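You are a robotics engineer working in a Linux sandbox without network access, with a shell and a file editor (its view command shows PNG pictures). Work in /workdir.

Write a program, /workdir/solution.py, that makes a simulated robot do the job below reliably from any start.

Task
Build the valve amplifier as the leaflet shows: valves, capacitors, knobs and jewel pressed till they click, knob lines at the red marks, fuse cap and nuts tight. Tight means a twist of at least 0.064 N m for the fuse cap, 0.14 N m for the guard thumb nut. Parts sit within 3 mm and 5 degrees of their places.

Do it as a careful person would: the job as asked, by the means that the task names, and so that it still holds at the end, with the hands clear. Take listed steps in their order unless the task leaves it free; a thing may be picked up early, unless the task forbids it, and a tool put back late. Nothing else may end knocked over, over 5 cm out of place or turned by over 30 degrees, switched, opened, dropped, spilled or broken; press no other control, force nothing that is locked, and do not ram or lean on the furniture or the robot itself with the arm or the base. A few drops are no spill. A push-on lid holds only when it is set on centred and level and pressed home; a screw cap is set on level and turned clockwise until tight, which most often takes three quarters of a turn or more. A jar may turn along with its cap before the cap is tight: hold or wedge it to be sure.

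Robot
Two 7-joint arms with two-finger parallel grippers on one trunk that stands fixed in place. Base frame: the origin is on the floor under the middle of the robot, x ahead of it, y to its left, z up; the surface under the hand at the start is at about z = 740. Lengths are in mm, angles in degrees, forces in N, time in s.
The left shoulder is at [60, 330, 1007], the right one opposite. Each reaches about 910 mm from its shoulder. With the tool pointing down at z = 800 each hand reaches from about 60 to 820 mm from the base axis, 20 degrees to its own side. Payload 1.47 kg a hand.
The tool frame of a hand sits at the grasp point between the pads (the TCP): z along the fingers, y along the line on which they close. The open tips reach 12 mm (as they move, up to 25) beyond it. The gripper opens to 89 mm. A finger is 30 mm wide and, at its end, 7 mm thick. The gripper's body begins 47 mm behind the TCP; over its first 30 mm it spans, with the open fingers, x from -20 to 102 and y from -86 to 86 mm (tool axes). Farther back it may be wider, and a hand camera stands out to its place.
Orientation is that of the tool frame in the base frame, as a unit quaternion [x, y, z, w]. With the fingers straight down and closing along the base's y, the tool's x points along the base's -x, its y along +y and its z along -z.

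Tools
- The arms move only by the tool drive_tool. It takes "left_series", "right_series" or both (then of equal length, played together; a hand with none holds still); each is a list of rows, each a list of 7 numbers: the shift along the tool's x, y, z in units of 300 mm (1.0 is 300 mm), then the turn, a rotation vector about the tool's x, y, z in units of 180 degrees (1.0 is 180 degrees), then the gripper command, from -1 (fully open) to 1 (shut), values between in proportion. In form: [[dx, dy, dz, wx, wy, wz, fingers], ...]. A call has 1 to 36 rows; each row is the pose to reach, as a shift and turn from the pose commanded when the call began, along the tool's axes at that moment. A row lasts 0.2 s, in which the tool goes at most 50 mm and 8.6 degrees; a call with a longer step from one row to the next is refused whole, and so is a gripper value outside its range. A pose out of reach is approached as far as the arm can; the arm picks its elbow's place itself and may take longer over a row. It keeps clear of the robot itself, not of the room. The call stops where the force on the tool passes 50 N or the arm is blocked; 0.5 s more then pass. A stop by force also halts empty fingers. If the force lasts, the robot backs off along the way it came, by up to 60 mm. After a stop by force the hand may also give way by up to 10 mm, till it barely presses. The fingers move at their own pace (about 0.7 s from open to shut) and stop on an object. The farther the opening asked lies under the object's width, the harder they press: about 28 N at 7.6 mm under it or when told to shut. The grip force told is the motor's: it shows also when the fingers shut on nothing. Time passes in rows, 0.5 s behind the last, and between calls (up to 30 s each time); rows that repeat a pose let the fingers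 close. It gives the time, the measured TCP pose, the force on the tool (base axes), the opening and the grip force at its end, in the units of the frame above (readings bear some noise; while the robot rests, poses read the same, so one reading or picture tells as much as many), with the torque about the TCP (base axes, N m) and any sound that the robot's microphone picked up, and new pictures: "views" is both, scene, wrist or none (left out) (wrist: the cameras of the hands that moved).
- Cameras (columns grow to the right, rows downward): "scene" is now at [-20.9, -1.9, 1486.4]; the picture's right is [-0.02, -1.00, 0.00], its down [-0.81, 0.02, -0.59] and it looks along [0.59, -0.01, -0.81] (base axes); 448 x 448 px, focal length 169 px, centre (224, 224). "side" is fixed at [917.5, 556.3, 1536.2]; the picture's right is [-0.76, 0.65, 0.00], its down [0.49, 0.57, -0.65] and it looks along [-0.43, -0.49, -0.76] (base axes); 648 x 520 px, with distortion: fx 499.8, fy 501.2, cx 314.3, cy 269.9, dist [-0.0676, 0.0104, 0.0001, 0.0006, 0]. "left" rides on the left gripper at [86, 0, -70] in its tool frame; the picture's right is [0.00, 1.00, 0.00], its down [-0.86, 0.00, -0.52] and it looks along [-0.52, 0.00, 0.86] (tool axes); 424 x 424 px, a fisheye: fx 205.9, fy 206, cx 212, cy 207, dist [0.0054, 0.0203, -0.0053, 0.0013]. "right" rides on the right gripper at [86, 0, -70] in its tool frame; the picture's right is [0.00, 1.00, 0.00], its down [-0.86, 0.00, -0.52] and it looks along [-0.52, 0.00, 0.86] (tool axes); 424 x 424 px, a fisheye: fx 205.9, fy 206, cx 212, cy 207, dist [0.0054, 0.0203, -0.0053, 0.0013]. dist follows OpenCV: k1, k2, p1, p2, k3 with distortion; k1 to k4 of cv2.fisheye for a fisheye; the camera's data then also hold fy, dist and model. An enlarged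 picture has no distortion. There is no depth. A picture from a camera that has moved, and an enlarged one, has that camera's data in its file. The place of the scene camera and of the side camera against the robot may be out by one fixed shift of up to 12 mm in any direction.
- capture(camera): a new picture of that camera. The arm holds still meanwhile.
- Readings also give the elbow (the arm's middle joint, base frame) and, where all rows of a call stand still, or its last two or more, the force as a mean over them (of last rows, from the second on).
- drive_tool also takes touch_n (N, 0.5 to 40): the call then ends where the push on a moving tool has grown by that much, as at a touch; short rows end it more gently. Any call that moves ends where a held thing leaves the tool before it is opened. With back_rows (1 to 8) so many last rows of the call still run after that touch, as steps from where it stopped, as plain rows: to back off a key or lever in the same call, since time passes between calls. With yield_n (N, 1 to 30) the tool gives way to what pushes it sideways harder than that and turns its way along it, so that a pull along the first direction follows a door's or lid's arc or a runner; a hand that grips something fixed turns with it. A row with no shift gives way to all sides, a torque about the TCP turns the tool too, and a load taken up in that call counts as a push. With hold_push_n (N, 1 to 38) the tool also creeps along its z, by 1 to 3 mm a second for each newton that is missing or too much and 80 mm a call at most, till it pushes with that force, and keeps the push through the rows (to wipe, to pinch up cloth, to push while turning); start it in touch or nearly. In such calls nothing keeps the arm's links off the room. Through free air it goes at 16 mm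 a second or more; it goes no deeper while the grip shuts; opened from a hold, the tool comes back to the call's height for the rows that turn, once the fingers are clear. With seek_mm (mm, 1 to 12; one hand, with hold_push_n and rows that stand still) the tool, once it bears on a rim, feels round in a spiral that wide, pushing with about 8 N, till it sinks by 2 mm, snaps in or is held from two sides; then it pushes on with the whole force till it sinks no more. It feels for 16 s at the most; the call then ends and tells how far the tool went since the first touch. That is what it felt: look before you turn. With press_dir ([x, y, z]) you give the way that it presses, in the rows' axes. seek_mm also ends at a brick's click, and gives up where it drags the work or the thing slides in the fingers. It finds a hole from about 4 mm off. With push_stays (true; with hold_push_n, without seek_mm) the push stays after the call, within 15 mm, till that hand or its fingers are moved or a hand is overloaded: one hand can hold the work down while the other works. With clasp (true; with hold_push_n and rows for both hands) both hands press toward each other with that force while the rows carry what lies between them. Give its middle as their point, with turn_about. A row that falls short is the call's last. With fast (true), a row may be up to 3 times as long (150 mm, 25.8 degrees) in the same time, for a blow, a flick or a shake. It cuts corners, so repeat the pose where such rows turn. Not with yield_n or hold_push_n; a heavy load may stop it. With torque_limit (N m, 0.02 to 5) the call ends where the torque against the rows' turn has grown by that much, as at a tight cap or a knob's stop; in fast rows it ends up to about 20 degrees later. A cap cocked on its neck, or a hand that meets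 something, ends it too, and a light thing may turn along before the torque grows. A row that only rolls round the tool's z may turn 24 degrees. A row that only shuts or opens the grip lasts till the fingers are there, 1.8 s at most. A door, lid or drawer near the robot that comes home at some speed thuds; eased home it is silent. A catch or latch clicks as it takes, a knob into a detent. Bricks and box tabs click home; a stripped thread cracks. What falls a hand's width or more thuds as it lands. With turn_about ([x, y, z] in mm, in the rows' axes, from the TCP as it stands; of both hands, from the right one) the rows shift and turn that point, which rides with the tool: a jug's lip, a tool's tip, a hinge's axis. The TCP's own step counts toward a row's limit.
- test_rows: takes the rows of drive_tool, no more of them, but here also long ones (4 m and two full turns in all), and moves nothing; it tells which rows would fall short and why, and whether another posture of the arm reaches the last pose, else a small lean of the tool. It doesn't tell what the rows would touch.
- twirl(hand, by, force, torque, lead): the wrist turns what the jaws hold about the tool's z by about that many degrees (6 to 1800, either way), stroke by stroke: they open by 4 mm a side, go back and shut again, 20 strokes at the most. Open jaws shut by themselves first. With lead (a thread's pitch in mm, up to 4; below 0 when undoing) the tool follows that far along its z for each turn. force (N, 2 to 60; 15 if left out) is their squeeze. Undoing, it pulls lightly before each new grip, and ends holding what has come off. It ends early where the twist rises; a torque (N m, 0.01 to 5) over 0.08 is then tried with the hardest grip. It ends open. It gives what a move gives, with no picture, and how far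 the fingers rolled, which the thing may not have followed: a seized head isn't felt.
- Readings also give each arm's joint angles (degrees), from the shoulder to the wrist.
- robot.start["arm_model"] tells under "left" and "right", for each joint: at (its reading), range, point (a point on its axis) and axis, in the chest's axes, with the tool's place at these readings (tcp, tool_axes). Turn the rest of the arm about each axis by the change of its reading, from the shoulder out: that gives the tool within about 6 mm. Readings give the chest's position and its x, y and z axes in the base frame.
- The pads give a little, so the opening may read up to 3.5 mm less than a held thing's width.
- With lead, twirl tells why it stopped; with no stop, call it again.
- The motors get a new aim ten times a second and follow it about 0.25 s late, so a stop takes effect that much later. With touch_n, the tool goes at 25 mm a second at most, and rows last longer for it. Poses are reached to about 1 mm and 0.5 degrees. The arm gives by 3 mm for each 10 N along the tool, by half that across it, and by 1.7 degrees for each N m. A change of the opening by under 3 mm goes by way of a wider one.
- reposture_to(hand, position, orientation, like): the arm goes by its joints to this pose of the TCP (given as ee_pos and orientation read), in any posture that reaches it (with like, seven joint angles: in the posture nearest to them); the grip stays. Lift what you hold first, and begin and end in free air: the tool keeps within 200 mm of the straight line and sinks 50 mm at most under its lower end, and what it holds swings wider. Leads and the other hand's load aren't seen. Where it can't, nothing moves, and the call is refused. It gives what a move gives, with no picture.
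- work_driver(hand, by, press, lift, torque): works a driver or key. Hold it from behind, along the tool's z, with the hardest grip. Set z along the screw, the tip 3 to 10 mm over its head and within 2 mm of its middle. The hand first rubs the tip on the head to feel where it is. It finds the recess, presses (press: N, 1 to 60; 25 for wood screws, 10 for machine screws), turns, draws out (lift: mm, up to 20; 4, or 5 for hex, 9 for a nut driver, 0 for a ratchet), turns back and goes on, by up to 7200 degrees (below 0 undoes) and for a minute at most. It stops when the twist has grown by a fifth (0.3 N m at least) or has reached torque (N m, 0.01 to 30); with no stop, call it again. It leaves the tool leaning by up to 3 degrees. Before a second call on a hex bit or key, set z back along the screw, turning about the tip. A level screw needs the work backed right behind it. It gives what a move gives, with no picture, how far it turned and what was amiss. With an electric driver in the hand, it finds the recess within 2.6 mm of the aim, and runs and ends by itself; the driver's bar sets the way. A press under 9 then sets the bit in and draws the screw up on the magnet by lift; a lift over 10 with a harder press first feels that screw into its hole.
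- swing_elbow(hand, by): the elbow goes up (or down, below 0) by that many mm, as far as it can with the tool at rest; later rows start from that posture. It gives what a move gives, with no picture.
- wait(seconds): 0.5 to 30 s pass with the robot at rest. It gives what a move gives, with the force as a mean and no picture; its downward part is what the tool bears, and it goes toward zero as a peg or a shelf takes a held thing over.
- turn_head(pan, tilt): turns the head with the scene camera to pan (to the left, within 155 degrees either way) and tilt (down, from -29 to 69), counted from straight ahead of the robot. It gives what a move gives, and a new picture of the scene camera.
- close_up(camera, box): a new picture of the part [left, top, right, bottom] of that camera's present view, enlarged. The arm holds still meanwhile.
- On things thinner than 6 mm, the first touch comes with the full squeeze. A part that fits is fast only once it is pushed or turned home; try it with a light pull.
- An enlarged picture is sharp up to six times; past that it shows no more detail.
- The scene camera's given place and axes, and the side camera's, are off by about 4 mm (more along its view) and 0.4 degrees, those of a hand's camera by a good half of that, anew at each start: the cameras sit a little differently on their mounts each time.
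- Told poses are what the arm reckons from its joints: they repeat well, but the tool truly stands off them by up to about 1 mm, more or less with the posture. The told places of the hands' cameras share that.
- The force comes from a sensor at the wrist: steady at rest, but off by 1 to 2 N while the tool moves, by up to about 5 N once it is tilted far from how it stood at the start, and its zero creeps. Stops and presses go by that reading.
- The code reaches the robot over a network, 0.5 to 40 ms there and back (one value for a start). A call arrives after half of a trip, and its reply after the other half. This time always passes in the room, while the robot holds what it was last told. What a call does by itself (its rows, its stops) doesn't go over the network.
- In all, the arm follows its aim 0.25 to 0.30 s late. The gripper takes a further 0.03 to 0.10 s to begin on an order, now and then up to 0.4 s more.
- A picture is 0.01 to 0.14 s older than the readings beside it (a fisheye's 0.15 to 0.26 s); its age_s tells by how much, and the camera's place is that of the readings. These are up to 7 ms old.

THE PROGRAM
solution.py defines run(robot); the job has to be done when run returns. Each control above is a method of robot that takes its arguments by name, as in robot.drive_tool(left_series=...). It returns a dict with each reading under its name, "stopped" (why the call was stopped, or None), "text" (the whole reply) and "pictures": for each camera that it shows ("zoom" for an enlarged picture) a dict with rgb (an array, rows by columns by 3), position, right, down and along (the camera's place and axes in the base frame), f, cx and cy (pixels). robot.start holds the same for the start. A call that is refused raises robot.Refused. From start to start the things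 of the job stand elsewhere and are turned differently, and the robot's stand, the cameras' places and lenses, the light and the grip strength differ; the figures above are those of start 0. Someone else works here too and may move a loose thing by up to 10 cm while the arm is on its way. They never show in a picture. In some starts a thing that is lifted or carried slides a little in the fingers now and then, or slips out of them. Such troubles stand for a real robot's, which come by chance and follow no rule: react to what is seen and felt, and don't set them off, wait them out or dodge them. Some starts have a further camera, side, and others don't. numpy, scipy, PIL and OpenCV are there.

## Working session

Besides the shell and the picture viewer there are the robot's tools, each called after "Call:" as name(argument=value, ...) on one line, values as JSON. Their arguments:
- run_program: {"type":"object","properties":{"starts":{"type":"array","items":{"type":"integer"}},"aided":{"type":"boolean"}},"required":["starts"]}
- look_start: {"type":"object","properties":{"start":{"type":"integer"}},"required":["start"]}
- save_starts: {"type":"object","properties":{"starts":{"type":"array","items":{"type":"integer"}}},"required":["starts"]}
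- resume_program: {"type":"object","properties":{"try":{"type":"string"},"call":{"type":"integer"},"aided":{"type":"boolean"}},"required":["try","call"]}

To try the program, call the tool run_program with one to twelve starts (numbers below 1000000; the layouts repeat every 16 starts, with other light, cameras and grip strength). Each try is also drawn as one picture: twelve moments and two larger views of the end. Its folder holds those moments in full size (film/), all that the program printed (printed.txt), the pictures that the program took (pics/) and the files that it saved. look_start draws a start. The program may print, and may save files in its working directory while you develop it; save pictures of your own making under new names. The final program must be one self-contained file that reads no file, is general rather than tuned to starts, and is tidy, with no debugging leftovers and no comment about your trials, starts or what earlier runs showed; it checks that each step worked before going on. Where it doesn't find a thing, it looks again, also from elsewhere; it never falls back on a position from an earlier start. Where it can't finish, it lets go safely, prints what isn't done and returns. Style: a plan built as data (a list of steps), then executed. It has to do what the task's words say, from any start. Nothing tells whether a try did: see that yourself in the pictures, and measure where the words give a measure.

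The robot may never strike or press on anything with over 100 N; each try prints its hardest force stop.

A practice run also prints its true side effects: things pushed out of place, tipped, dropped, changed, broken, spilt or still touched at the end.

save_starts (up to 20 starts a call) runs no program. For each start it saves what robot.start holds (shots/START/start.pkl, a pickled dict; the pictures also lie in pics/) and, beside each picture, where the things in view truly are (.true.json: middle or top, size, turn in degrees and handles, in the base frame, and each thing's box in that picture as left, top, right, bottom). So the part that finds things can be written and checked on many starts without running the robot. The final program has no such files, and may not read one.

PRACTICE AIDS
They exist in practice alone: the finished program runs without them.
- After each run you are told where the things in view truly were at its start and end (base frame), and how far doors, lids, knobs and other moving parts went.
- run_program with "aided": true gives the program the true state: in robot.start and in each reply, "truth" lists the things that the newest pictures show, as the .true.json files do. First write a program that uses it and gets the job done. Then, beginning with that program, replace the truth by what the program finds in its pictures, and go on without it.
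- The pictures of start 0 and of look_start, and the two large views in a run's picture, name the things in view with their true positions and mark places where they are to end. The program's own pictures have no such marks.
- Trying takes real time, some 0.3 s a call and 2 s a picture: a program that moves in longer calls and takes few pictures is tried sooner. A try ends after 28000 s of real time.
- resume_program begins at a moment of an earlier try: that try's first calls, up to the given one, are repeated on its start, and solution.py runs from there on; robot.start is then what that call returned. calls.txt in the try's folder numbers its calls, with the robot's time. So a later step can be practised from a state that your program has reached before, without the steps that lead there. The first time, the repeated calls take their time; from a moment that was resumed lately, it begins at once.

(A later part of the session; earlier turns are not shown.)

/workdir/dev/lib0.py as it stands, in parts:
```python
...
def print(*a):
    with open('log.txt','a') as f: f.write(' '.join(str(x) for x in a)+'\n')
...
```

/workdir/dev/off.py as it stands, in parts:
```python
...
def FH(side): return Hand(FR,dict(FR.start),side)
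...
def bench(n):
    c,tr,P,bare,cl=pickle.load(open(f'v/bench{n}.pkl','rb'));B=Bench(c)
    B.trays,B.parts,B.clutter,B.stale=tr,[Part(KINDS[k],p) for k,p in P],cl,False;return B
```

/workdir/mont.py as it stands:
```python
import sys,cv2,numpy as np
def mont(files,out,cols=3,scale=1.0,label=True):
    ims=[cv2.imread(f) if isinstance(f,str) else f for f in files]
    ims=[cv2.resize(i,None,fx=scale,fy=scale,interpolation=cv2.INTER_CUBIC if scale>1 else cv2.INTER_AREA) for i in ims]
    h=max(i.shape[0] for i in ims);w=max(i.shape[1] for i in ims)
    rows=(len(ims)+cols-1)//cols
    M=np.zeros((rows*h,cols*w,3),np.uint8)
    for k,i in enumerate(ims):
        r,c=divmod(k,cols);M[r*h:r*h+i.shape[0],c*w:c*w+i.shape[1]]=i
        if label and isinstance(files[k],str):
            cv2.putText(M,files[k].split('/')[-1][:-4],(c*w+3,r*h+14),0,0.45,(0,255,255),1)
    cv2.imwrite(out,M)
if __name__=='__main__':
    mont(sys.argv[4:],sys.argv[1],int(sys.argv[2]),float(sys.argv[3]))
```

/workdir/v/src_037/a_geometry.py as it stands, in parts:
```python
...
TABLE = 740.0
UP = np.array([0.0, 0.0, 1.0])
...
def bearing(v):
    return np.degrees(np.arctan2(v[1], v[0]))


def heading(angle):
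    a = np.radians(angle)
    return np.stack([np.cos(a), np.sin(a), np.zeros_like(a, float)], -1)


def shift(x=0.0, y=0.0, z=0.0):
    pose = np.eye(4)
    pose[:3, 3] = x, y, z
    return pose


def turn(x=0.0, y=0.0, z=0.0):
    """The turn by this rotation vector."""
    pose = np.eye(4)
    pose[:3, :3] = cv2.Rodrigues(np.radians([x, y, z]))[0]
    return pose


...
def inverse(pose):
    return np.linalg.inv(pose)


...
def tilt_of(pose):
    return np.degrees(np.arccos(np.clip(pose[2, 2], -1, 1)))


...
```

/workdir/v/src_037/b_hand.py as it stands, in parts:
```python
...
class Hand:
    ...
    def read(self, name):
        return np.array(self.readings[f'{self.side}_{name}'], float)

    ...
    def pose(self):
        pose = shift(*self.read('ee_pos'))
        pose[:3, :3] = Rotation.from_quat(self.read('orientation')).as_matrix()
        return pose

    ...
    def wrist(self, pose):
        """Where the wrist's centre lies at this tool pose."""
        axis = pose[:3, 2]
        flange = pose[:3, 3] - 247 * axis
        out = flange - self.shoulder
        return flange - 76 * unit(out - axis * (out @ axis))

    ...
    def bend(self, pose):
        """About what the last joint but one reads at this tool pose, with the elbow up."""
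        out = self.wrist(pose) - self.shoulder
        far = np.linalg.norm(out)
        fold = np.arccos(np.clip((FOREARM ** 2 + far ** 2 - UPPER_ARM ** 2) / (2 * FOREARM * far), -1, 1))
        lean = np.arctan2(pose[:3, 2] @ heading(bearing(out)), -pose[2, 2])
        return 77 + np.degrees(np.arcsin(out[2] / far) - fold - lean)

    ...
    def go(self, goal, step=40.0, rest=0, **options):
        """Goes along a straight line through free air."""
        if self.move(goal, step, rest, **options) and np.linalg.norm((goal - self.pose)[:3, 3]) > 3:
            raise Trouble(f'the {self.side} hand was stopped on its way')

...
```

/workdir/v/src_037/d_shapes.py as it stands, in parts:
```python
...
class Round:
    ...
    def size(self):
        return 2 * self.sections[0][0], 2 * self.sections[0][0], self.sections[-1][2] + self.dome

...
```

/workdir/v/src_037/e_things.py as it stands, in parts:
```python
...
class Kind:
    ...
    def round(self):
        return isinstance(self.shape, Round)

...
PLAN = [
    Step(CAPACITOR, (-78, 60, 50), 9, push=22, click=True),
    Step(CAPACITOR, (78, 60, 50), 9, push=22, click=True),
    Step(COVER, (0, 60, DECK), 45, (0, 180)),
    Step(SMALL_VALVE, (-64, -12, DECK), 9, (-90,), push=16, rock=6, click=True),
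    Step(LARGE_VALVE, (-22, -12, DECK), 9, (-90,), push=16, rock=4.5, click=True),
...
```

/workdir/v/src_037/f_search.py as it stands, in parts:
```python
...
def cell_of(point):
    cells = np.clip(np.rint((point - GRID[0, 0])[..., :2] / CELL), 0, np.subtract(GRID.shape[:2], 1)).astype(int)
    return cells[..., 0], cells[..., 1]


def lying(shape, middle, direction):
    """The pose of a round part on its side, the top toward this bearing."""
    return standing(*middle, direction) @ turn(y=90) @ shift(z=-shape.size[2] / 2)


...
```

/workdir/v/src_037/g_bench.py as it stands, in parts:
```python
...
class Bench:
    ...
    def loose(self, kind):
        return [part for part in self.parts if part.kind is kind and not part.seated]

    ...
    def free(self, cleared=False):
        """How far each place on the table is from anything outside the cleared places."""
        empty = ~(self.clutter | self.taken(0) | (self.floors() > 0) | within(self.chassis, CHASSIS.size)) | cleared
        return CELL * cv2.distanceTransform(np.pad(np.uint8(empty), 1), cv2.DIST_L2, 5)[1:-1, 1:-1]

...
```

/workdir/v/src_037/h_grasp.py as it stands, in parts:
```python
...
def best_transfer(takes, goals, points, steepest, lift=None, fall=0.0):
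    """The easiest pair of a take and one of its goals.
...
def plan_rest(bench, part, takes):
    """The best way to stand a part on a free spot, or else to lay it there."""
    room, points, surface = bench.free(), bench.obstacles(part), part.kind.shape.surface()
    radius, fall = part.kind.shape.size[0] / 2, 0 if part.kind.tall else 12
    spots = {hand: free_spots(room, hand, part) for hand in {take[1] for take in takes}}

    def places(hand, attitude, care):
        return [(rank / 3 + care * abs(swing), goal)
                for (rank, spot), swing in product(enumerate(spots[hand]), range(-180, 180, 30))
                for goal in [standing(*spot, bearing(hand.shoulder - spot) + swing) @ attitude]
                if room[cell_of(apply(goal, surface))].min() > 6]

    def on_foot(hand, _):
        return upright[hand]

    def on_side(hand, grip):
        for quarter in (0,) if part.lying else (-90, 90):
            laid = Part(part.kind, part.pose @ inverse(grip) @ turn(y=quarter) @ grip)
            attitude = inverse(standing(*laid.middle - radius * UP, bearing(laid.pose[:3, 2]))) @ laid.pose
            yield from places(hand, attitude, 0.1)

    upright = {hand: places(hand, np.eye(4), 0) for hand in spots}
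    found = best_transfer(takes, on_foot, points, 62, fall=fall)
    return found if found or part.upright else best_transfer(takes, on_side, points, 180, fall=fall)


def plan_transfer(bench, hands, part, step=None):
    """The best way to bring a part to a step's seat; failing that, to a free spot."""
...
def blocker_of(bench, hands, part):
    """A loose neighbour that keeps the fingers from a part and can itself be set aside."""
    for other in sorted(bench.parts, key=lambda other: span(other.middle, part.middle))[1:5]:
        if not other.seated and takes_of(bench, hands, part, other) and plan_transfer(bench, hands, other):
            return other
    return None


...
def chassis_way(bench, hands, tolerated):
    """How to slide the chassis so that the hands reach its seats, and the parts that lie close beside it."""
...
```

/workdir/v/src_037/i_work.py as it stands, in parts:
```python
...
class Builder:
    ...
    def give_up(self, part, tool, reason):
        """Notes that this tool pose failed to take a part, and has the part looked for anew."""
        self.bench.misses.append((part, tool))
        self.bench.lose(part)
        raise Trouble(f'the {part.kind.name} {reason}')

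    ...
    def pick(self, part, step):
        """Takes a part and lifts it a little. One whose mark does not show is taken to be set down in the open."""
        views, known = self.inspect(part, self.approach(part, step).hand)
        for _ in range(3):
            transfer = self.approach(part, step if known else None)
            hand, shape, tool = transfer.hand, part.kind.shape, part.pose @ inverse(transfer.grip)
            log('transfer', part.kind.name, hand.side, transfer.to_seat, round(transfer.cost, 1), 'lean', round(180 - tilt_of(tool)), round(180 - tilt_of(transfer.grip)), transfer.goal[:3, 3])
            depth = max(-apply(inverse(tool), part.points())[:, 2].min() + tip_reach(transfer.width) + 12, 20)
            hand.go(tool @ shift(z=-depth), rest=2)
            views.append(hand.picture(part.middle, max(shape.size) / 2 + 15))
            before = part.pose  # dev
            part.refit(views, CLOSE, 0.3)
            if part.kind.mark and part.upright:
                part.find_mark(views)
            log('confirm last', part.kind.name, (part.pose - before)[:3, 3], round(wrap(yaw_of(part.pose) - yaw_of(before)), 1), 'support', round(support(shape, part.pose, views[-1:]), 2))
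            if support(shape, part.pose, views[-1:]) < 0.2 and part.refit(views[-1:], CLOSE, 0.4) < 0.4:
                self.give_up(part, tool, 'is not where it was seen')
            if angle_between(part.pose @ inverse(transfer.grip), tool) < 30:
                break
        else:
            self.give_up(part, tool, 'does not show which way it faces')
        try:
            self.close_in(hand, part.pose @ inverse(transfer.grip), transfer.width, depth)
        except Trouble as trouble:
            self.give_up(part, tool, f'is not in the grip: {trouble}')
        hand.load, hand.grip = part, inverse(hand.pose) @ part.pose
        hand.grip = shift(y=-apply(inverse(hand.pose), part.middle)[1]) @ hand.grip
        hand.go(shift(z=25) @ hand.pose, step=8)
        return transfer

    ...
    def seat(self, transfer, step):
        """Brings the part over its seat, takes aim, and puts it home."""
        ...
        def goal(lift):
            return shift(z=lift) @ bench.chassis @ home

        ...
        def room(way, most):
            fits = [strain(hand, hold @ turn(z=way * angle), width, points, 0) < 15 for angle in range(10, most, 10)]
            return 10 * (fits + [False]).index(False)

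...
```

```bash
cd /workdir && cat src/a_geometry.py src/e_things.py; cat dev/debug.py; cat dev/t6.py
```

```text
"""Builds the valve amplifier of the leaflet, part by part.

Lengths are in mm, angles in degrees, forces in N. Poses are 4 x 4 matrices in the base frame.
A part's own frame has its origin in the middle of its foot and z along its axis.
"""
import copy
import re
from contextlib import suppress
from dataclasses import dataclass
from functools import cache, cached_property, partial
from itertools import cycle, product

import cv2
import numpy as np
from scipy.linalg import block_diag
from scipy.spatial.transform import Rotation

TABLE = 740.0
UP = np.array([0.0, 0.0, 1.0])


class Trouble(Exception):
    """A step did not work, and may be tried anew."""


class Defeat(Exception):
    """The job cannot be finished."""


# ---------------------------------------------------------------- geometry

def wrap(angle):
    return (angle + 180.0) % 360.0 - 180.0


def unit(v):
    v = np.asarray(v, float)
    return v / np.maximum(np.linalg.norm(v, axis=-1, keepdims=True), 1e-9)


def span(a, b):
    """The distance between points as seen from above."""
    return np.linalg.norm(np.subtract(a, b)[..., :2], axis=-1)


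def bearing(v):
    return np.degrees(np.arctan2(v[1], v[0]))


def heading(angle):
    a = np.radians(angle)
    return np.stack([np.cos(a), np.sin(a), np.zeros_like(a, float)], -1)


def shift(x=0.0, y=0.0, z=0.0):
    pose = np.eye(4)
    pose[:3, 3] = x, y, z
    return pose


def turn(x=0.0, y=0.0, z=0.0):
    """The turn by this rotation vector."""
    pose = np.eye(4)
    pose[:3, :3] = cv2.Rodrigues(np.radians([x, y, z]))[0]
    return pose


def turn_of(pose):
    return Rotation.from_matrix(pose[:3, :3]).as_rotvec(degrees=True)


def inverse(pose):
    return np.linalg.inv(pose)


def angle_between(a, b):
    return np.linalg.norm(turn_of(inverse(a) @ b))


def apply(pose, points):
    return np.asarray(points, float) @ pose[:3, :3].T + pose[:3, 3]


def standing(x, y, z, yaw=0.0):
    return shift(x, y, z) @ turn(z=yaw)


def yaw_of(pose):
    """The bearing of a pose's x axis, also when it leans about its y axis."""
    y = pose[:3, 1]
    return bearing(np.cross(y, UP if pose[2, 2] > 0 else -UP))


def tilt_of(pose):
    return np.degrees(np.arccos(np.clip(pose[2, 2], -1, 1)))


def corners(box):
    return np.array(list(product(box[0:2], box[2:4], box[4:6])), float)


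def downward(place, yaw, lean=0.0):
    """A tool pose with the camera toward yaw and the fingers leant that way from straight down."""
    return shift(*place) @ turn(z=yaw) @ turn(x=180) @ turn(y=lean)


# ---------------------------------------------------------------- the amplifier and its parts

DECK = 49.0
TRAY_FLOOR, TRAY_RIM, TRAY_NESTS, PLATE_RAILS = 6.0, 10.0, 14.0, 15.0
SLOT_PITCH = 150 / 7


def chassis_lines():
    lines = [rectangle(0, 60, 93.6, 32.4, 25.4, 0, 10), ring(100, -70, 68.6, 7, -1, 12),
             ring(100, -70, 69, 3.9, -1, 8), ring(-100, -70, 55.4, 3.85, 1, 8)]
    for s in (-1, 1):
        lines += [ring(78 * s, 60, 58.5, 14.1, -1), ring(78 * s, 60, 59.2, 5.7, 0, 10),
                  ring(112 * s, -12, 150.7, 2, 0, 8), ring(35 * s, -70, 62.3, 2.25, 0, 8),
                  polygon([(35 * s - 3.5, -49), (35 * s, -55.5), (35 * s + 3.5, -49)], 50, -1, 4),
                  stroke((129.8 * s, -90, DECK), (129.8 * s, 90, DECK), (s, 0, 0), 1, 30),
                  stroke((-125, 94.9 * s, 48.6), (125, 94.9 * s, 48.6), (0, s, 0), 0, 20)]
        for x, outer, inner in ((22, 17.35, 14.5), (64, 13.85, 11.0)):
            lines += [ring(x * s, -12, 58, outer, 1, 20, (-70, 250)), ring(x * s, -12, 58, inner, -1, 20, (-70, 250))]
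    return np.concatenate(lines)


def plate_lines():
    slots = [rectangle(x, 0, 4, 3, 16, 1, 3) for x in SLOT_PITCH * np.arange(-3.5, 4)]
    return np.concatenate([block((254, 54, 4), 30), ring(-112, 0, 4, 3.8, 1, 12), ring(112, 0, 4, 3.8, 1, 12), *slots])


def stripe(start, end, width, shown):
    """The two long edges of a mark that lies in a part's plane y = 0."""
    return np.concatenate([stroke(np.add(start, side * width / 2), np.add(end, side * width / 2), side, 1, 5,
                                  shown=shown) for side in np.array([(0, 1, 0), (0, -1, 0)])])


def valve_key(radius):
    return Flat(YELLOW, (0, 0, 0), stripe((radius + 0.5, 0, 5), (radius + 4, 0, 5), 2.6, (1, 0, 0.15)))


def bore_shown(radius, pose, views):
    """What the pictures say for or against a hole in a part's foot."""
    rim = Flat(BRIGHT, (0, 0, 0), edge(radius * AROUND + 0.7 * UP, ALONG, AROUND, -1, shown=-UP))
    views = [view for view in views if unit(pose[:3, 3] - view.camera[:3, 3]) @ pose[:3, 2] > 0.15]
    return support(rim, pose, views) - 0.2 if views else 0.0


def neck_shown(radius, pose, views):
    """What the pictures say for or against a brass neck at a part's foot."""
    return support(Round(YELLOW, ((radius, 0, 5),), sign=0), pose, views) - 0.2


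def pin_shown(radius, pose, views):
    """What the pictures say for or against a steel pin at a part's foot, which gleams along its middle."""
    gleams, along = [], pose[:3, 2]
    for view in views:
        across = radius * unit(np.cross(view.camera[:3, 3] - pose[:3, 3], along))
        spine = pose[:3, 3] + np.cross(along, across) + np.arange(1, 7)[:, None, None] * along
        pixels = view.project(spine + np.linspace(-1.55, 1.55, 29)[:, None] * across)
        profile = sample(view.colours, pixels).mean(0) @ BRIGHT * view.shows(pixels).all()
        gleams.append(profile[7:-7].max() - max(profile[:5].mean(), profile[-5:].mean()))
    return np.clip(gleams, 0, 0.6).mean() - 0.1


def chassis_points():
    stubs = [(s * x, y, radius, top) for s in (-1, 1) for x, y, radius, top in (
        (78, 60, 14, 59), (22, -12, 17.5, 58), (64, -12, 14, 58), (35, -70, 3, 62.4), (112, -12, 3, 150.7))]
    stubs += [(100, -70, 7, 69), (-100, -70, 4, 55.4)]
    return np.concatenate([box_points((280, 190, DECK + 1), 8), apply(shift(0, 60, DECK), box_points((66, 52, 45))),
                           *(cylinder_points(radius, top - DECK) + (x, y, DECK) for x, y, radius, top in stubs)])


@dataclass(eq=False)
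class Kind:
    """A kind of part. tips is how high above its foot the finger tips take it.

    Its mark lies toward its x axis, foot is a test that tells its foot from its top, on_wood what shows on the table.
    """
    name: str
    shape: object
    tips: float
    mark: object = None
    foot: object = None
    on_wood: object = None

    @property
    def round(self):
        return isinstance(self.shape, Round)

    @property
    def tall(self):
        """Whether it falls over easily."""
        return self.shape.size[2] > 1.5 * self.shape.size[0]


CHASSIS = Flat(BRIGHT, (280, 190, DECK), chassis_lines())
CHASSIS_POINTS = chassis_points()
TRAYS = [Flat(BLUE, (x, y, TRAY_RIM), block((x, y, TRAY_RIM), 40)) for x, y in ((280, 240), (230, 230))]

CAPACITOR = Kind('capacitor', Round(BLUE, ((12.4, 9.2, 55),), ((9.1, -1),)), 15, foot=partial(pin_shown, 4.5))
COVER = Kind('transformer cover', Flat(RED, (72, 58, 50), block((71.4, 57.4, 49.6), 12)), 22)
LARGE_VALVE = Kind('large valve', Round(DARK, ((14, 0.2, 20), (13.5, 20, 59.5)), dome=14.1), 22, valve_key(14),
                   on_wood=Round(BLUE, ((13.5, 20, 59.5),), dome=14.1))
SMALL_VALVE = Kind('small valve', Round(DARK, ((10.3, 0.2, 46),), dome=10.6), 21, valve_key(10.5),
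                   on_wood=Round(BLUE, ((10, 20, 46),), dome=10.6))
FUSE = Kind('fuse', Round(BRIGHT, ((3, 0, 32),), ((3, 1),), sign=0), 22, on_wood=Round(BLUE, ((3, 0, 32),)))
FUSE_CAP = Kind('fuse cap', Round(DARK, ((10.5, 0.6, 21.9),)), 8, foot=partial(bore_shown, 7.8))
JEWEL = Kind('jewel', Round(RED, ((8, 0.6, 13.7),)), 5, foot=partial(bore_shown, 4.3))
KNOB = Kind('knob', Round(DARK, ((13, 0.6, 17.8),)), 6,
            Flat(BRIGHT, (0, 0, 0), stripe((2, 0, 18), (12, 0, 18), 1.6, UP)), partial(bore_shown, 3.3))
SLEEVE = Kind('sleeve', Round(BRIGHT, ((8, 0.4, 84.9),), ((7.8, 1), (3.6, -1)), sign=0), 50,
              on_wood=Round(BLUE, ((8, 0, 85),)))
PLATE = Kind('guard plate', Flat(DARK, (254, 54, 4), plate_lines()), -3)
NUT = Kind('thumb nut', Round(YELLOW, ((9.9, 5, 14),), ((3.4, -1),)), 5, foot=partial(neck_shown, 6))
KINDS = [PLATE, COVER, CAPACITOR, KNOB, FUSE_CAP, JEWEL, NUT, SLEEVE, LARGE_VALVE, SMALL_VALVE, FUSE]


@dataclass
class Step:
    """One part to fit. seat is where its foot ends in the chassis' frame, entry how far over that it meets its seat.

    facings are the bearings allowed to its x axis, and push is the most that it is pressed with.
    A valve is rocked by some degrees, so that its key finds the slot and the slot's walls turn it to the middle.
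    A part may have to click, or to be turned till it takes a twist (N m).
    """
    kind: Kind
    seat: tuple
    entry: float
    facings: tuple = tuple(range(0, 360, 15))
    push: float = 4.5
    rock: float = 0.0
    click: bool = False
    twist: float = 0.0


PLAN = [
    Step(CAPACITOR, (-78, 60, 50), 9, push=22, click=True),
    Step(CAPACITOR, (78, 60, 50), 9, push=22, click=True),
    Step(COVER, (0, 60, DECK), 45, (0, 180)),
    Step(SMALL_VALVE, (-64, -12, DECK), 9, (-90,), push=16, rock=6, click=True),
    Step(LARGE_VALVE, (-22, -12, DECK), 9, (-90,), push=16, rock=4.5, click=True),
    Step(LARGE_VALVE, (22, -12, DECK), 9, (-90,), push=16, rock=4.5, click=True),
    Step(SMALL_VALVE, (64, -12, DECK), 9, (-90,), push=16, rock=6, click=True),
    Step(FUSE, (100, -70, DECK), 20),
    Step(FUSE_CAP, (100, -70, 63), 18, twist=0.064),
    Step(JEWEL, (-100, -70, DECK), 6.5, push=22, click=True),
    Step(KNOB, (-35, -70, 52), 10.5, (90,), push=22, click=True),
    Step(KNOB, (35, -70, 52), 10.5, (90,), push=22, click=True),
    Step(SLEEVE, (-112, -12, DECK), 102),
    Step(SLEEVE, (112, -12, DECK), 102),
    Step(PLATE, (0, -12, 134), 17, (0, 180), push=2),
    Step(NUT, (-112, -12, 138), 13, twist=0.14),
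    Step(NUT, (112, -12, 138), 13, twist=0.14),
]


import time, pickle, os, traceback
np.set_printoptions(precision=2, suppress=True, linewidth=250, legacy='1.25')
_N=[0];SH=[];T0=time.time()
def log(*a):
    with open('log.txt','a') as f: f.write(' '.join(str(x) for x in a)+'\n')
def log_call(h,control,args,r):
    _N[0]+=1;rows=args.get(h.side+'_series')
    o={k:v for k,v in args.items() if not k.endswith('series') and k not in('hand','position','orientation','like')}
    extra=[l for l in r['text'].splitlines() if l.startswith('heard')]
    log(f'   #{_N[0]} {r["clock"]} {h.side[0]} {control[:5]} {len(rows) if rows else ""} {o or ""} p{h.pose[:3,3]} F{h.force} M{h.read("moment")} w{h.width} q={h.read("joint angles")[[2,4,5,6]].round().astype(int)}',(r['stopped'] or '')[:95],*extra)
def log_picture(h,r,pose):
    _N[0]+=1
    s=dict(pic=r['pictures']['zoom'],pose=pose,side=h.side,width=h.width,tag=_N[0],camera=h.camera.copy(),truth=r.get('truth'),load=(KINDS.index(h.load.kind),h.grip.copy()) if h.load else None,
           chassis=B[0].bench.chassis.copy() if B[0].bench else None,parts=[(KINDS.index(p.kind),p.pose.copy(),p.seated) for p in B[0].bench.parts] if B[0].bench else [])
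    os.makedirs('shots',exist_ok=True);pickle.dump(s,open(f'shots/{_N[0]:04d}.pkl','wb'));log(f'   #{_N[0]} picture')
def log_after(b,hand,part,step):
    hand.drive([np.eye(4)]);v=hand.picture(part.middle,max(part.kind.shape.size)/2+25)
    o=f'after support {support(part.kind.shape,part.pose,[v]):.2f}'
    for t in pickle.load(open(f'shots/{_N[0]:04d}.pkl','rb'))['truth'] or []:
        if t['name'].endswith(part.kind.name) and span(t['centre'],part.middle)<15: o+=f' TRUTH {apply(inverse(b.bench.chassis),t["centre"])} foot {t["foot_top_z"][0]-TABLE} tilt {t["tilt"]} yaw {wrap(t["yaw"]-yaw_of(b.bench.chassis)):.0f}'
    log(o)
def save_state(b,k):
    pickle.dump(dict(k=k,n=_N[0],cams=[h.camera for h in b.hands],open=[h.opening for h in b.hands],bench={**b.bench.__dict__,'parts':[(KINDS.index(p.kind),p.pose,p.seated) for p in b.bench.parts],'misses':[]},tray=b.tray_home),open(f'state{k}.pkl','wb'))
    log('STATE',k,'call',_N[0],'wall',round(time.time()-T0))
def load_state(b,path):
    s=pickle.load(open(path,'rb'));_N[0]=s['n']
    for h,c,o in zip(b.hands,s['cams'],s['open']): h.camera,h.opening=c,o
    b.bench=Bench(None);b.bench.stale=False;b.bench.__dict__.update(s['bench']);b.bench.parts=[Part(KINDS[k],p,se) for k,p,se in s['bench']['parts']]
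    b.tray_home=s['tray'] if s['tray'] is not None and s['tray'].any() else None;return s['k']
B=[None]
def log_load(b,hand):
    part=Part(hand.load.kind,hand.held)
    for t in pickle.load(open(f'shots/{_N[0]:04d}.pkl','rb'))['truth'] or []:
        if t['name'].endswith(part.kind.name) and np.linalg.norm(t['centre']-part.middle)<30: log('   INHAND err',(np.array(t['centre'])-part.middle)@hand.pose[:3,:3],'tilt',t['tilt'],round(tilt_of(part.pose),1),'yaw',round(wrap(t['yaw']+(90 if part.kind is KNOB else -90)-yaw_of(part.pose)),1) if part.kind.mark else '')
exec(open('dev/off.py').read())
H=[FH('right'),FH('left')]
for n in map(int,sys.argv[1:]):
    B=bench(n);t0=time.time();o=f'{n}';way=chassis_way(B,H,6)
    if way.any():
        h,tool,w=plan_chassis_drag(B,H,way);room=B.free(within(B.chassis,CHASSIS.size,3));B.chassis=shift(*way)@B.chassis
        gap=room[cell_of(apply(B.chassis,box_points((280,190,0),10)))].min()
        o+=f' pull {way[:2]} {h.side[0]} w{w} lean{180-tilt_of(tool):.0f} gap {gap:.0f} again {chassis_way(B,H,25)}'
    o+='\n    '
    for st in PLAN:
        if not B.loose(st.kind): o+=' MISSING';continue
        p=min(B.loose(st.kind),key=lambda p:p.middle[0]);o+=' '+''.join(w[0] for w in st.kind.name.split())+':'
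        if st.kind is PLATE and (way:=tray_way(B,H)).any(): plan_tray_drag(B,H,way);B.trays[0]=shift(*way)@B.trays[0];p.pose=shift(*way)@p.pose;o+=f'[tray {way[:2]}]'
        for k in range(5):
            T=plan_transfer(B,H,p,st)
            if not T:
                q=blocker_of(B,H,p)
                if q: q.pose=plan_transfer(B,H,q).goal;o+=f'(clear {q.kind.name})';continue
                o+=f'FAIL{p.middle[:2].round()}';p.seated=True;p.pose=B.seat(st);break
            lean=180-tilt_of(p.pose@inverse(T.grip))
            o+=('' if T.hand.sign*p.middle[1]>0 else 'X')+(f'L{lean:.0f}/' if lean>1 else '')+f'{T.cost:.0f}'+('' if T.to_seat else '>')
            p.pose=T.goal
            if T.to_seat: p.seated=True;break
    print(o,f'{time.time()-t0:.0f}s',flush=True)
```

```bash
cd /workdir && cat dev/off.py && ls dev && nproc && free -g && sed -n 1,200p dev/t42.py
```

```text
import pickle,glob,numpy as np,cv2,sys,time,os
sys.path.insert(0,'/workdir');os.chdir('/workdir')
from mont import mont
np.set_printoptions(precision=2,suppress=True,linewidth=200)
LOG=[]
def log(*a): LOG.append(' '.join(str(x) for x in a))
for f in sorted(glob.glob('src/[a-h]_*.py')): exec(compile(open(f).read(),f,'exec'))
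class FR: start=pickle.load(open('shots/0/start.pkl','rb'))
def FH(side): return Hand(FR,dict(FR.start),side)
def load(path,hands=None):
    S,T=pickle.load(open(glob.glob(path+'/shots.pkl')[0],'rb'));H=hands or {k:FH(k) for k in('left','right')};V=[]
    for s in S:
        v=View(H[s['side']],s['pic'],s['pose'],s['width']);v.tag=s['tag'];v.rgb=s['pic']['rgb'];V.append(v)
    return V,T,H
def tpose(t): return standing(t['centre'][0],t['centre'][1],t['foot_top_z'][0],t['yaw'])
def draw(v,items,scale=1.5,gain=1.3,crop=None):
    im=cv2.resize(np.clip(v.rgb[:,:,::-1]*gain,0,255).astype(np.uint8),None,fx=scale,fy=scale,interpolation=cv2.INTER_CUBIC)
    for shape,pose in items:
        P=edges_seen(shape,pose,v)[0]
        if not len(P): continue
        U=v.project(P)
        for u,ok in zip(U,v.shows(U)): cv2.circle(im,(int((u[0]+.5)*scale),int((u[1]+.5)*scale)),1,(0,255,0) if ok else (0,0,255),-1)
    if crop:
        u=(v.project(apply(pose,UP*shape.size[2]/2))+.5)*scale;im=cv2.getRectSubPix(im,(crop,crop),tuple(u))
    return im
def calib(V,T,H,tag='chassis'):
    ch=[t for t in T if 'chassis' in t['name']][0];C=[v for v in V if v.tag==tag]
    p=fit(CHASSIS,tpose(ch),C,(20,20,0,0,0,5),(6,6,4,3,2,1.5,1,1),hands=list(H.values()));return p,C
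def bench(n):
    c,tr,P,bare,cl=pickle.load(open(f'v/bench{n}.pkl','rb'));B=Bench(c)
    B.trays,B.parts,B.clutter,B.stale=tr,[Part(KINDS[k],p) for k,p in P],cl,False;return B
auto.py
ba.py
ba_views.pkl
debug.py
e1.py
e10.py
e11.py
e2.py
e3.py
e4.py
e5.py
e6.py
e7.py
e8.py
e9.py
lib0.py
load.py
m_drop.py
m_flip.py
m_rock.py
m_slip.py
m_twirl.py
main.py
meas.py
meas2.py
meas3.py
off.py
pics.py
show.py
t1.py
t10.py
t11.py
t12.py
t13.py
t14.py
t15.py
t16.py
t17.py
t18.py
t19.py
t2.py
t20.py
t21.py
t22.py
t23.py
t24.py
t25.py
t26.py
t27.py
t28.py
t29.py
t3.py
t30.py
t31.py
t32.py
t33.py
t34.py
t35.py
t36.py
t37.py
t38.py
t39.py
t4.py
t40.py
t41.py
t42.py
t5.py
t6.py
t7.py
t8.py
t9.py
2
               total        used        free      shared  buff/cache   available
Mem:               3           0           0           0           3           3
Swap:              0           0           0
exec(open('/workdir/dev/off.py').read())
import re
if not os.path.exists('v/qdata.pkl'):
    D=[]
    for f in sorted(glob.glob('runs/0[23]*/log.txt')):
        q=None
        for l in open(f):
            m=re.search(r'q=\[(.*?)\]',l)
            if m: q=[int(x) for x in m.group(1).split()];side=l.split()[2]
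            if l.rstrip().endswith(' picture') and l.strip().startswith('#') and q:
                try: s=pickle.load(open(f'{f[:-8]}/shots/{int(l.split()[0][1:]):04d}.pkl','rb'))
                except Exception: continue
                if s['side'][0]==side and 180-tilt_of(s['pose'])>15: D.append((s['side'],s['pose'],q))
    pickle.dump(D,open('v/qdata.pkl','wb'))
D=pickle.load(open('v/qdata.pkl','rb'));H={k:FH(k) for k in('left','right')}
old=Hand.wrist
def new(self,pose):
    axis = pose[:3, 2]
    flange = pose[:3, 3] - 247 * axis
    out = heading(bearing(flange - self.shoulder))
    return flange - 76 * unit(out - axis * (out @ axis))
for w in old,new:
    Hand.wrist=w
    E=np.array([(180-tilt_of(p),wrap(H[s].roll(p)*H[s].sign-q[3]),H[s].bend(p)-q[2],q[1],p[2,3]) for s,p,q in D])
    for lo,hi in (15,25),(25,45),(45,80):
        e=E[(E[:,0]>lo)&(E[:,0]<=hi)];print(w.__name__,lo,hi,len(e),'roll',np.percentile(abs(e[:,1]),[50,90,100]),'bend',np.percentile(abs(e[:,2]),[50,90,100]))
h=H['left']
for lean in 40,50,60,70:
    print(lean,[(d,round(float(span(h.wrist(t),h.shoulder))),round(h.bend(t))) for d in range(360,661,40) for t in [downward(h.shoulder*(1,1,0)+(d,0,755),0,lean)]])
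print(sorted([(round(180-tilt_of(p)),round(float(span(p[:3,3],H[s].shoulder))),round(p[2,3]),q[1],q[2],round(H[s].bend(p))) for s,p,q in D if 180-tilt_of(p)>45 and p[2,3]<900]))
```

```bash
cd /workdir && python3 - <<'E'
import re
def sub(f,a,b):
    s=open(f).read();assert s.count(a)==1,(f,a);open(f,'w').write(s.replace(a,b))
sub('src/b_hand.py',"        out = flange - self.shoulder\n","        out = heading(bearing(flange - self.shoulder))\n")
sub('src/h_grasp.py',"""    return found if found or part.upright else best_transfer(takes, on_side, points, 180, fall=fall)
""","""    if part.upright or found and found.cost < 40:
        return found
    return best_transfer(takes, on_side, points, 180, fall=fall) or found
""")
sub('src/i_work.py',"""            hand.go(tool @ shift(z=-depth), rest=2)
            views.append""","""            hand.go(tool @ shift(z=-depth), rest=2)
            if np.linalg.norm((tool @ shift(z=-depth) - hand.pose)[:3, 3]) > 8:
                self.give_up(part, tool, 'is out of reach')
            views.append""")
E
cat > dev/t43.py <<'E'
# chains of transfers for fallen parts at random places
exec(open('/workdir/dev/off.py').read())
H=[FH('right'),FH('left')];rng=np.random.default_rng(int(sys.argv[1]));N=int(sys.argv[2])
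for it in range(N):
    n=int(rng.integers(16,32));B=bench(n);way=chassis_way(B,H,6);B.chassis=shift(*way)@B.chassis
    k=int(rng.choice([0,3,4,7,8,9,10,12,15,15]));st=PLAN[k]
    for s in PLAN[:k]:
        if B.loose(s.kind): p=B.loose(s.kind)[0];p.seated=True;p.pose=B.seat(s)
    if not B.loose(st.kind): continue
    p=B.loose(st.kind)[0];sh=st.kind.shape;room=B.free()
    while True:
        xy=np.array([rng.uniform(330,740),rng.uniform(-450,450),0.]);c=cell_of(xy)
        if room[c]>max(sh.size)/2+3: break
    inv=st.kind.foot and not st.kind.tall and rng.random()<.5
    p.pose=shift(*xy[:2],TABLE+sh.size[2])@turn(y=180) if inv else lying(sh,xy+UP*(TABLE+sh.size[0]/2),rng.uniform(0,360))
    o=f'{n} {st.kind.name} {"inv" if inv else "lie"} {xy[:2].round()}:';t0=time.time()
    for j in range(7):
        T=plan_transfer(B,H,p,st)
        if not T:
            q=blocker_of(B,H,p)
            if q: q.pose=plan_transfer(B,H,q).goal;o+=f'(clear {q.kind.name})';continue
            o+=' FAIL';break
        tool=p.pose@inverse(T.grip);put=T.goal@inverse(T.grip)
        o+=f' {T.hand.side[0]}L{180-tilt_of(tool):.0f}b{T.hand.bend(tool):.0f}/L{180-tilt_of(put):.0f}b{T.hand.bend(put):.0f} c{T.cost:.0f} t{tilt_of(T.goal):.0f}@{T.goal[:2,3].round()}'
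        p.pose=T.goal
        if T.to_seat: o+=' OK';break
    else: o+=' LOOP'
    print(o,f'{time.time()-t0:.0f}s',flush=True)
E
export OMP_NUM_THREADS=1; (timeout 500 python3 dev/t6.py $(seq 16 31) > v/t6.txt 2>&1 &) ; timeout 300 python3 dev/t43.py 1 60; cat v/t6.txt
```

```text
23 jewel inv [ 719. -169.]: rL60b-44/L30b58 c36 t90@[ 485. -209.] rL0b29/L0b27 c4 t90@[ 484. -303.] lL60b26/L30b-14 c27 t0@[480. 162.] lL0b30/L0b55 c6 t0@[619.  47.] OK 7s
20 thumb nut lie [ 551. -153.]: rL0b36/L0b29 c5 t90@[ 456. -135.] lL60b49/L30b-13 c28 t0@[513. 246.] lL0b31/L0b53 c5 t0@[423.  68.] OK 3s
17 fuse cap inv [385. -87.]: lL60b-69/L30b57 c31 t90@[344. -10.] lL40b8/L50b-52 c25 t0@[345. -99.] lL0b36/L0b48 c4 t0@[454. -61.] OK 8s
24 large valve lie [396. 423.]: lL0b22/L0b32 c4 t90@[483. 627.] lL50b-58/L40b10 c16 t0@[426. 186.] lL0b29/L0b46 c7 t0@[512.  48.] OK 3s
20 small valve lie [ 518. -394.]: rL30b11/L60b-58 c15 t0@[ 510. -165.] rL0b35/L0b48 c5 t0@[467.  48.] OK 2s
28 thumb nut lie [391. 288.]: lL0b23/L0b28 c4 t90@[475. 235.] rL60b34/L30b-16 c27 t0@[ 453. -150.] rL0b29/L0b72 c5 t0@[639. -11.] OK 4s
29 small valve lie [363. 320.]: lL0b21/L0b27 c4 t90@[502. 301.] rL30b49/L60b-57 c17 t0@[ 528. -441.] rL0b35/L0b59 c5 t0@[498. 139.] OK 4s
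29 thumb nut lie [333. 131.]: rL0b38/L0b28 c4 t90@[ 453. -147.] lL60b49/L30b9 c28 t0@[471. 306.] lL0b27/L0b53 c5 t0@[502. 187.] OK 3s
31 large valve lie [697. -70.]: rL40b-14/L50b-37 c15 t0@[ 501. -519.] rL0b35/L0b46 c8 t0@[456.  16.] OK 3s
30 capacitor lie [ 601. -229.]: rL30b44/L60b-57 c17 t0@[ 471. -579.] rL0b34/L0b41 c4 t0@[393.  -6.] OK 1s
30 large valve lie [ 492. -445.]: rL30b23/L60b-55 c17 t0@[ 471. -579.] rL0b35/L0b41 c6 t0@[438. -85.] OK 2s
24 fuse cap inv [373. 120.]: lL60b3/L30b52 c35 t90@[419. 220.] rL60b-50/L30b10 c20 t0@[ 417. -192.] lL0b50/L0b39 c5 t0@[378.  63.] OK 7s
16 sleeve lie [ 662. -142.]: rL40b-21/L50b-38 c14 t0@[ 492. -540.] rL0b39/L0b44 c5 t0@[387. -90.] OK 3s
29 small valve lie [ 435. -384.]: lL60b-22/L30b-10 c15 t0@[471. 306.] lL0b30/L0b42 c4 t0@[498. 139.] OK 3s
30 sleeve lie [ 375. -267.]: lL40b-13/L50b-39 c23 t0@[474. 123.] rL0b52/L0b44 c5 t0@[349. -73.] OK 2s
18 fuse lie [458.  69.]: rL0b40/L0b32 c5 t90@[373.  54.] rL50b-60/L40b-26 c18 t0@[ 483. -555.] rL0b35/L0b52 c4 t0@[ 609. -107.] OK 3s
30 sleeve lie [ 417. -331.]: lL40b45/L50b-36 c16 t0@[474. 123.] rL0b52/L0b44 c5 t0@[349. -73.] OK 2s
20 sleeve lie [451. 242.]: rL40b12/L50b-35 c15 t0@[ 510. -165.] rL0b39/L0b51 c5 t0@[423.  68.] OK 3s
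30 small valve lie [726. -89.]: lL40b21/L50b-40 c16 t0@[474. 123.] rL0b49/L0b39 c4 t0@[396. -79.] OK 2s
26 thumb nut inv [381. 210.]: rL60b-52/L30b60 c31 t90@[ 494. -169.] lL50b-34/L40b-11 c31 t0@[501. 522.] lL0b33/L0b73 c5 t0@[637.  -4.] OK 7s
30 fuse lie [425. 307.]: lL50b-41/L40b-27 c22 t0@[474. 123.] rL0b49/L0b45 c4 t0@[ 550. -160.] OK 2s
31 thumb nut inv [ 544. -172.]: rL60b34/L30b62 c38 t90@[ 507. -515.] rL0b32/L0b48 c5 t90@[ 655. -124.] rL60b-57/L30b-11 c22 t0@[ 501. -519.] rL0b33/L0b64 c5 t0@[544.  35.] OK 9s
27 thumb nut lie [412. 439.]: lL60b30/L30b-12 c27 t0@[525. 216.] lL0b33/L0b72 c5 t0@[651.  29.] OK 1s
29 knob lie [ 486. -107.]: lL0b47/L0b27 c7 t90@[480. 305.] rL60b26/L30b-16 c26 t0@[ 447. -150.] lL0b48/L0b38 c6 t0@[438. 114.] OK 4s
19 fuse cap lie [ 728. -193.]: rL0b59/L0b33 c5 t90@[354.  78.] lL40b48/L50b-43 c30 t0@[456.  60.] rL0b40/L0b47 c5 t0@[ 568. -150.] OK 4s
27 large valve lie [ 701. -435.]: rL30b31/L60b-58 c16 t0@[ 507. -153.] rL0b35/L0b56 c7 t0@[562.  39.] OK 2s
23 thumb nut lie [437. 314.]: rL60b1/L30b-15 c25 t0@[ 480. -204.] rL0b29/L0b70 c5 t0@[630. -11.] OK 2s
27 knob inv [479. 235.]: lL60b-27/L30b62 c29 t90@[544. 310.] lL50b7/L40b-27 c26 t0@[525. 216.] lL0b33/L0b48 c5 t0@[581.  96.] OK 7s
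18 fuse cap lie [ 382. -250.]: lL0b55/L0b31 c10 t90@[469.  97.] rL60b50/L30b-10 c21 t0@[366.  48.] rL0b34/L0b52 c5 t0@[ 609. -107.] OK 4s
26 sleeve lie [ 433. -382.]: rL0b23/L0b29 c4 t90@[ 529. -150.] rL40b-42/L50b-38 c15 t0@[ 498. -528.] rL0b39/L0b66 c6 t0@[637.  -4.] OK 4s
21 jewel lie [647.  26.]: FAIL 1s
30 small valve lie [395. 407.]: lL0b22/L0b30 c4 t90@[499. 110.] lL40b-42/L50b-41 c15 t0@[516. 381.] lL0b33/L0b46 c4 t0@[396. -79.] OK 4s
26 jewel inv [389. 196.]: rL60b-44/L30b55 c34 t90@[ 426. -148.] lL60b-54/L30b-16 c26 t0@[477. 219.] lL0b29/L0b57 c6 t0@[643.  55.] OK 8s
22 small valve lie [ 349. -293.]: lL40b10/L50b-39 c16 t0@[330. -66.] rL0b28/L0b46 c4 t0@[461.  21.] OK 3s
26 jewel lie [515. 412.]: lL0b31/L0b32 c6 t90@[507. 525.] lL60b-78/L30b-16 c25 t0@[477. 219.] lL0b29/L0b57 c6 t0@[643.  55.] OK 3s
21 knob inv [676. 395.]: lL50b58/L40b44 c45 t90@[439. 140.] rL0b44/L0b31 c4 t90@[ 522. -229.] rL50b-62/L40b-30 c25 t0@[ 507. -333.] rL0b30/L0b40 c5 t0@[ 483. -119.] OK 6s
17 small valve lie [370. 217.]: rL40b-22/L50b-39 c14 t0@[348.  54.] lL0b29/L0b44 c4 t0@[512. 103.] OK 3s
17 knob lie [344. -63.]: lL0b33/L0b27 c4 t90@[354.  27.] rL40b53/L50b-44 c29 t0@[ 510. -498.] rL0b33/L0b48 c6 t0@[454.  74.] OK 4s
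20 fuse lie [419. -77.]: lL50b-30/L40b-26 c23 t0@[495. 531.] lL0b35/L0b63 c4 t0@[590. -75.] OK 2s
30 thumb nut lie [ 460. -431.]: rL0b27/L0b27 c4 t90@[ 469. -263.] lL60b32/L30b-13 c27 t0@[474. 123.] rL0b47/L0b52 c5 t0@[349. -73.] OK 3s
20 capacitor lie [ 469. -331.]: lL40b2/L50b-39 c15 t0@[495. 531.] lL0b34/L0b41 c4 t0@[485. 119.] OK 3s
23 fuse lie [689. -73.]: rL0b59/L0b28 c13 t90@[ 496. -208.] lL50b-12/L40b-28 c17 t0@[480. 162.] rL0b54/L0b46 c4 t0@[419.  50.] OK 4s
30 thumb nut lie [368. 119.]: rL0b38/L0b27 c4 t90@[ 469. -263.] lL60b32/L30b-13 c27 t0@[474. 123.] rL0b47/L0b52 c5 t0@[349. -73.] OK 3s
25 thumb nut inv [ 397. -429.]: lL60b-23/L30b52 c31 t90@[372. 525.] lL60b15/L30b6 c28 t0@[660.  57.] lL0b54/L0b56 c5 t0@[494.  54.] OK 6s
19 thumb nut inv [473. 230.]: rL60b-45/L30b63 c31 t90@[345.  75.] rL0b33/L0b32 c4 t90@[ 453. -619.] rL60b-78/L30b0 c25 t0@[348.  69.] rL0b34/L0b52 c5 t0@[ 349. -129.] OK 9s
26 small valve lie [726. -38.]: rL10b49/L10b31 c9 t90@[ 515. -155.] rL40b-43/L50b-39 c16 t0@[ 498. -528.] rL0b35/L0b57 c4 t0@[591.  11.] OK 3s
25 capacitor lie [596.  76.]: lL0b44/L0b23 c10 t90@[384. 152.] rL30b47/L60b-58 c17 t0@[ 495. -534.] rL0b34/L0b48 c4 t0@[521. -21.] OK 3s
19 capacitor lie [ 417. -326.]: rL0b23/L0b32 c4 t90@[ 561. -244.] rL40b-40/L50b-39 c17 t0@[ 447. -615.] rL0b34/L0b38 c4 t0@[371. -52.] OK 3s
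17 capacitor lie [ 358. -378.]: lL40b-1/L50b-39 c14 t0@[348. -54.] lL0b34/L0b49 c4 t0@[584. 117.] OK 3s
29 jewel lie [446. 292.]: lL0b25/L0b32 c4 t90@[471. 592.] lL60b-78/L30b9 c26 t0@[471. 306.] lL0b27/L0b36 c6 t0@[443. 179.] OK 3s
27 thumb nut inv [ 587. -273.]: lL60b-29/L30b62 c31 t90@[530. 221.] lL0b32/L0b32 c4 t90@[547. 312.] lL60b-78/L30b-1 c25 t0@[519. 216.] lL0b32/L0b72 c5 t0@[651.  29.] OK 7s
18 fuse cap lie [ 552. -258.]: rL10b35/L10b48 c10 t90@[373.  57.] rL50b-58/L40b-27 c24 t0@[ 483. -555.] rL0b33/L0b52 c5 t0@[ 609. -107.] OK 4s
31 thumb nut inv [ 541. -177.]: rL60b35/L30b62 c40 t90@[ 507. -515.] rL0b32/L0b48 c5 t90@[ 655. -124.] rL60b-57/L30b-11 c22 t0@[ 501. -519.] rL0b33/L0b64 c5 t0@[544.  35.] OK 8s
23 fuse cap inv [484. 111.]: lL60b-55/L30b57 c33 t90@[488. 218.] rL60b-47/L30b-14 c22 t0@[ 480. -204.] rL0b30/L0b46 c5 t0@[419.  50.] OK 8s
18 capacitor lie [510. 119.]: lL40b-33/L50b-41 c18 t0@[507. 456.] lL0b33/L0b45 c4 t0@[389. -86.] OK 2s
23 knob lie [ 414. -132.]: FAIL 1s
31 small valve lie [ 672. -128.]: rL0b51/L0b33 c5 t90@[ 527. -530.] rL60b-78/L30b-7 c16 t0@[ 531. -141.] lL0b57/L0b46 c4 t0@[497.  25.] OK 4s
25 thumb nut inv [ 732. -272.]: rL60b-48/L30b74 c32 t90@[ 599. -130.] rL0b41/L0b32 c4 t90@[ 501. -537.] rL60b-78/L30b-3 c25 t0@[ 594. -126.] rL0b42/L0b61 c5 t0@[494.  54.] OK 5s
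16
     c:4 c:4 tc:6 sv:6 lv:5 lv:L10/15 sv:7 f:4 fc:X5 j:6 k:5 k:6 s:5 s:6 gp:4 tn:5 tn:5 6s
17 pull [-20  20] l w66 lean0 gap 15 again [0. 0. 0.]
     c:6 c:4 tc:10 sv:8>XL40/14>4 lv:8 lv:8 sv:7 f:4 fc:5 j:6 k:5 k:6 s:5 s:5 gp:4 tn:5 tn:5 11s
18 pull [-140  -20] l w66 lean0 gap 42 again [0. 0. 0.]
     c:4 c:4 tc:X6 sv:6 lv:6 lv:6 sv:7 f:5 fc:6 j:6 k:5 k:5 s:6 s:6 gp:5 tn:5 tn:L20/14>X5 8s
19 pull [-130   20] r w66 lean0 gap 39 again [0. 0. 0.]
     c:4 c:L10/7 tc:6 sv:4 lv:6 lv:6 sv:7 f:X4 fc:X4 j:7 k:5 k:5 s:5 s:6 gp:4 tn:5 tn:5 8s
20 pull [-30  50] r w66 lean0 gap 33 again [0. 0. 0.]
     c:4 c:L40/13>X4 tc:6 sv:4 lv:L20/14 lv:L60/20>6 sv:8 f:4 fc:5 j:6 k:7 k:6 s:6 s:7 gp:[tray [-40  10]]5 tn:5 tn:5 9s
21 pull [-190   30] r w66 lean0 gap 24 again [0. 0. 0.]
     c:4 c:L20/9 tc:7 sv:4 lv:L20/24 lv:L30/12>5 sv:7 f:5 fc:7 j:6 k:5 k:5 s:6 s:L10/8 gp:[tray [-60   0]]5 tn:L30/25>X5 tn:6 9s
22 pull [-60   0] l w52 lean0 gap 15 again [0. 0. 0.]
     c:4 c:5 tc:6 sv:5 lv:8 lv:L10/14>L40/15>X6 sv:7 f:4 fc:5 j:6 k:6 k:6 s:5 s:6 gp:4 tn:5 tn:L20/14>X5 13s
23 pull [-40  20] r w66 lean0 gap 55 again [0. 0. 0.]
     c:4 c:L20/19>XL30/16>4 tc:X6 sv:6 lv:8 lv:L20/17 sv:8 f:4 fc:5 j:6 k:5 k:5 s:6 s:5 gp:5 tn:5 tn:5 10s
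24
     c:4 c:4 tc:6 sv:5 lv:10 lv:10 sv:8 f:4 fc:5 j:6 k:4 k:4 s:5 s:5 gp:4 tn:8 tn:18 6s
25
     c:4 c:L10/8 tc:6 sv:4 lv:9 lv:L10/19 sv:9 f:4 fc:5 j:6 k:5 k:6 s:5 s:5 gp:4 tn:6 tn:5 5s
26 pull [-80  30] r w66 lean0 gap 58 again [0. 0. 0.]
     c:4 c:4 tc:6 sv:5 lv:L10/14 lv:L30/11>7 sv:8 f:4 fc:5 j:6 k:5 k:6 s:6 s:5 gp:4 tn:5 tn:5 8s
27 pull [-130  -70] l w66 lean0 gap 12 again [0. 0. 0.]
     c:5 c:L20/10 tc:7 sv:6 lv:L20/9>7 lv:L50/16>8 sv:9 f:5 fc:6 j:L10/13 k:6 k:8 s:8 s:L10/8 gp:[tray [-80 -80]]5 tn:5 tn:5 11s
28 pull [-60  20] r w66 lean0 gap 45 again [0. 0. 0.]
     c:4>XL30/16>4 c:L30/24>L30/16>4 tc:6 sv:5 lv:L20/25 lv:L10/17>L40/15>6 sv:7 f:4 fc:14 j:8 k:6 k:5 s:7 s:5 gp:4 tn:5 tn:L20/9>5 19s
29 pull [-120  -10] l w52 lean0 gap 51 again [0. 0. 0.]
     c:6>XL30/17>4 c:L20/12 tc:6 sv:5 lv:L20/16 lv:L30/11>X6 sv:L20/9>X8 f:4 fc:5 j:7 k:5 k:6 s:5 s:6 gp:5 tn:5 tn:5 13s
30 pull [-80  50] r w66 lean0 gap 30 again [0. 0. 0.]
     c:4 c:L20/11 tc:6 sv:5 lv:L20/43 lv:L30/11>6 sv:7 f:X4 fc:6 j:6 k:6 k:6 s:6 s:7 gp:[tray [-20  20]]5 tn:5 tn:5 9s
31
     c:4 c:6 tc:12 sv:4 lv:8 lv:8 sv:9 f:4 fc:5 j:6 k:4 k:5 s:5 s:5 gp:4 tn:5 tn:5 6s
```

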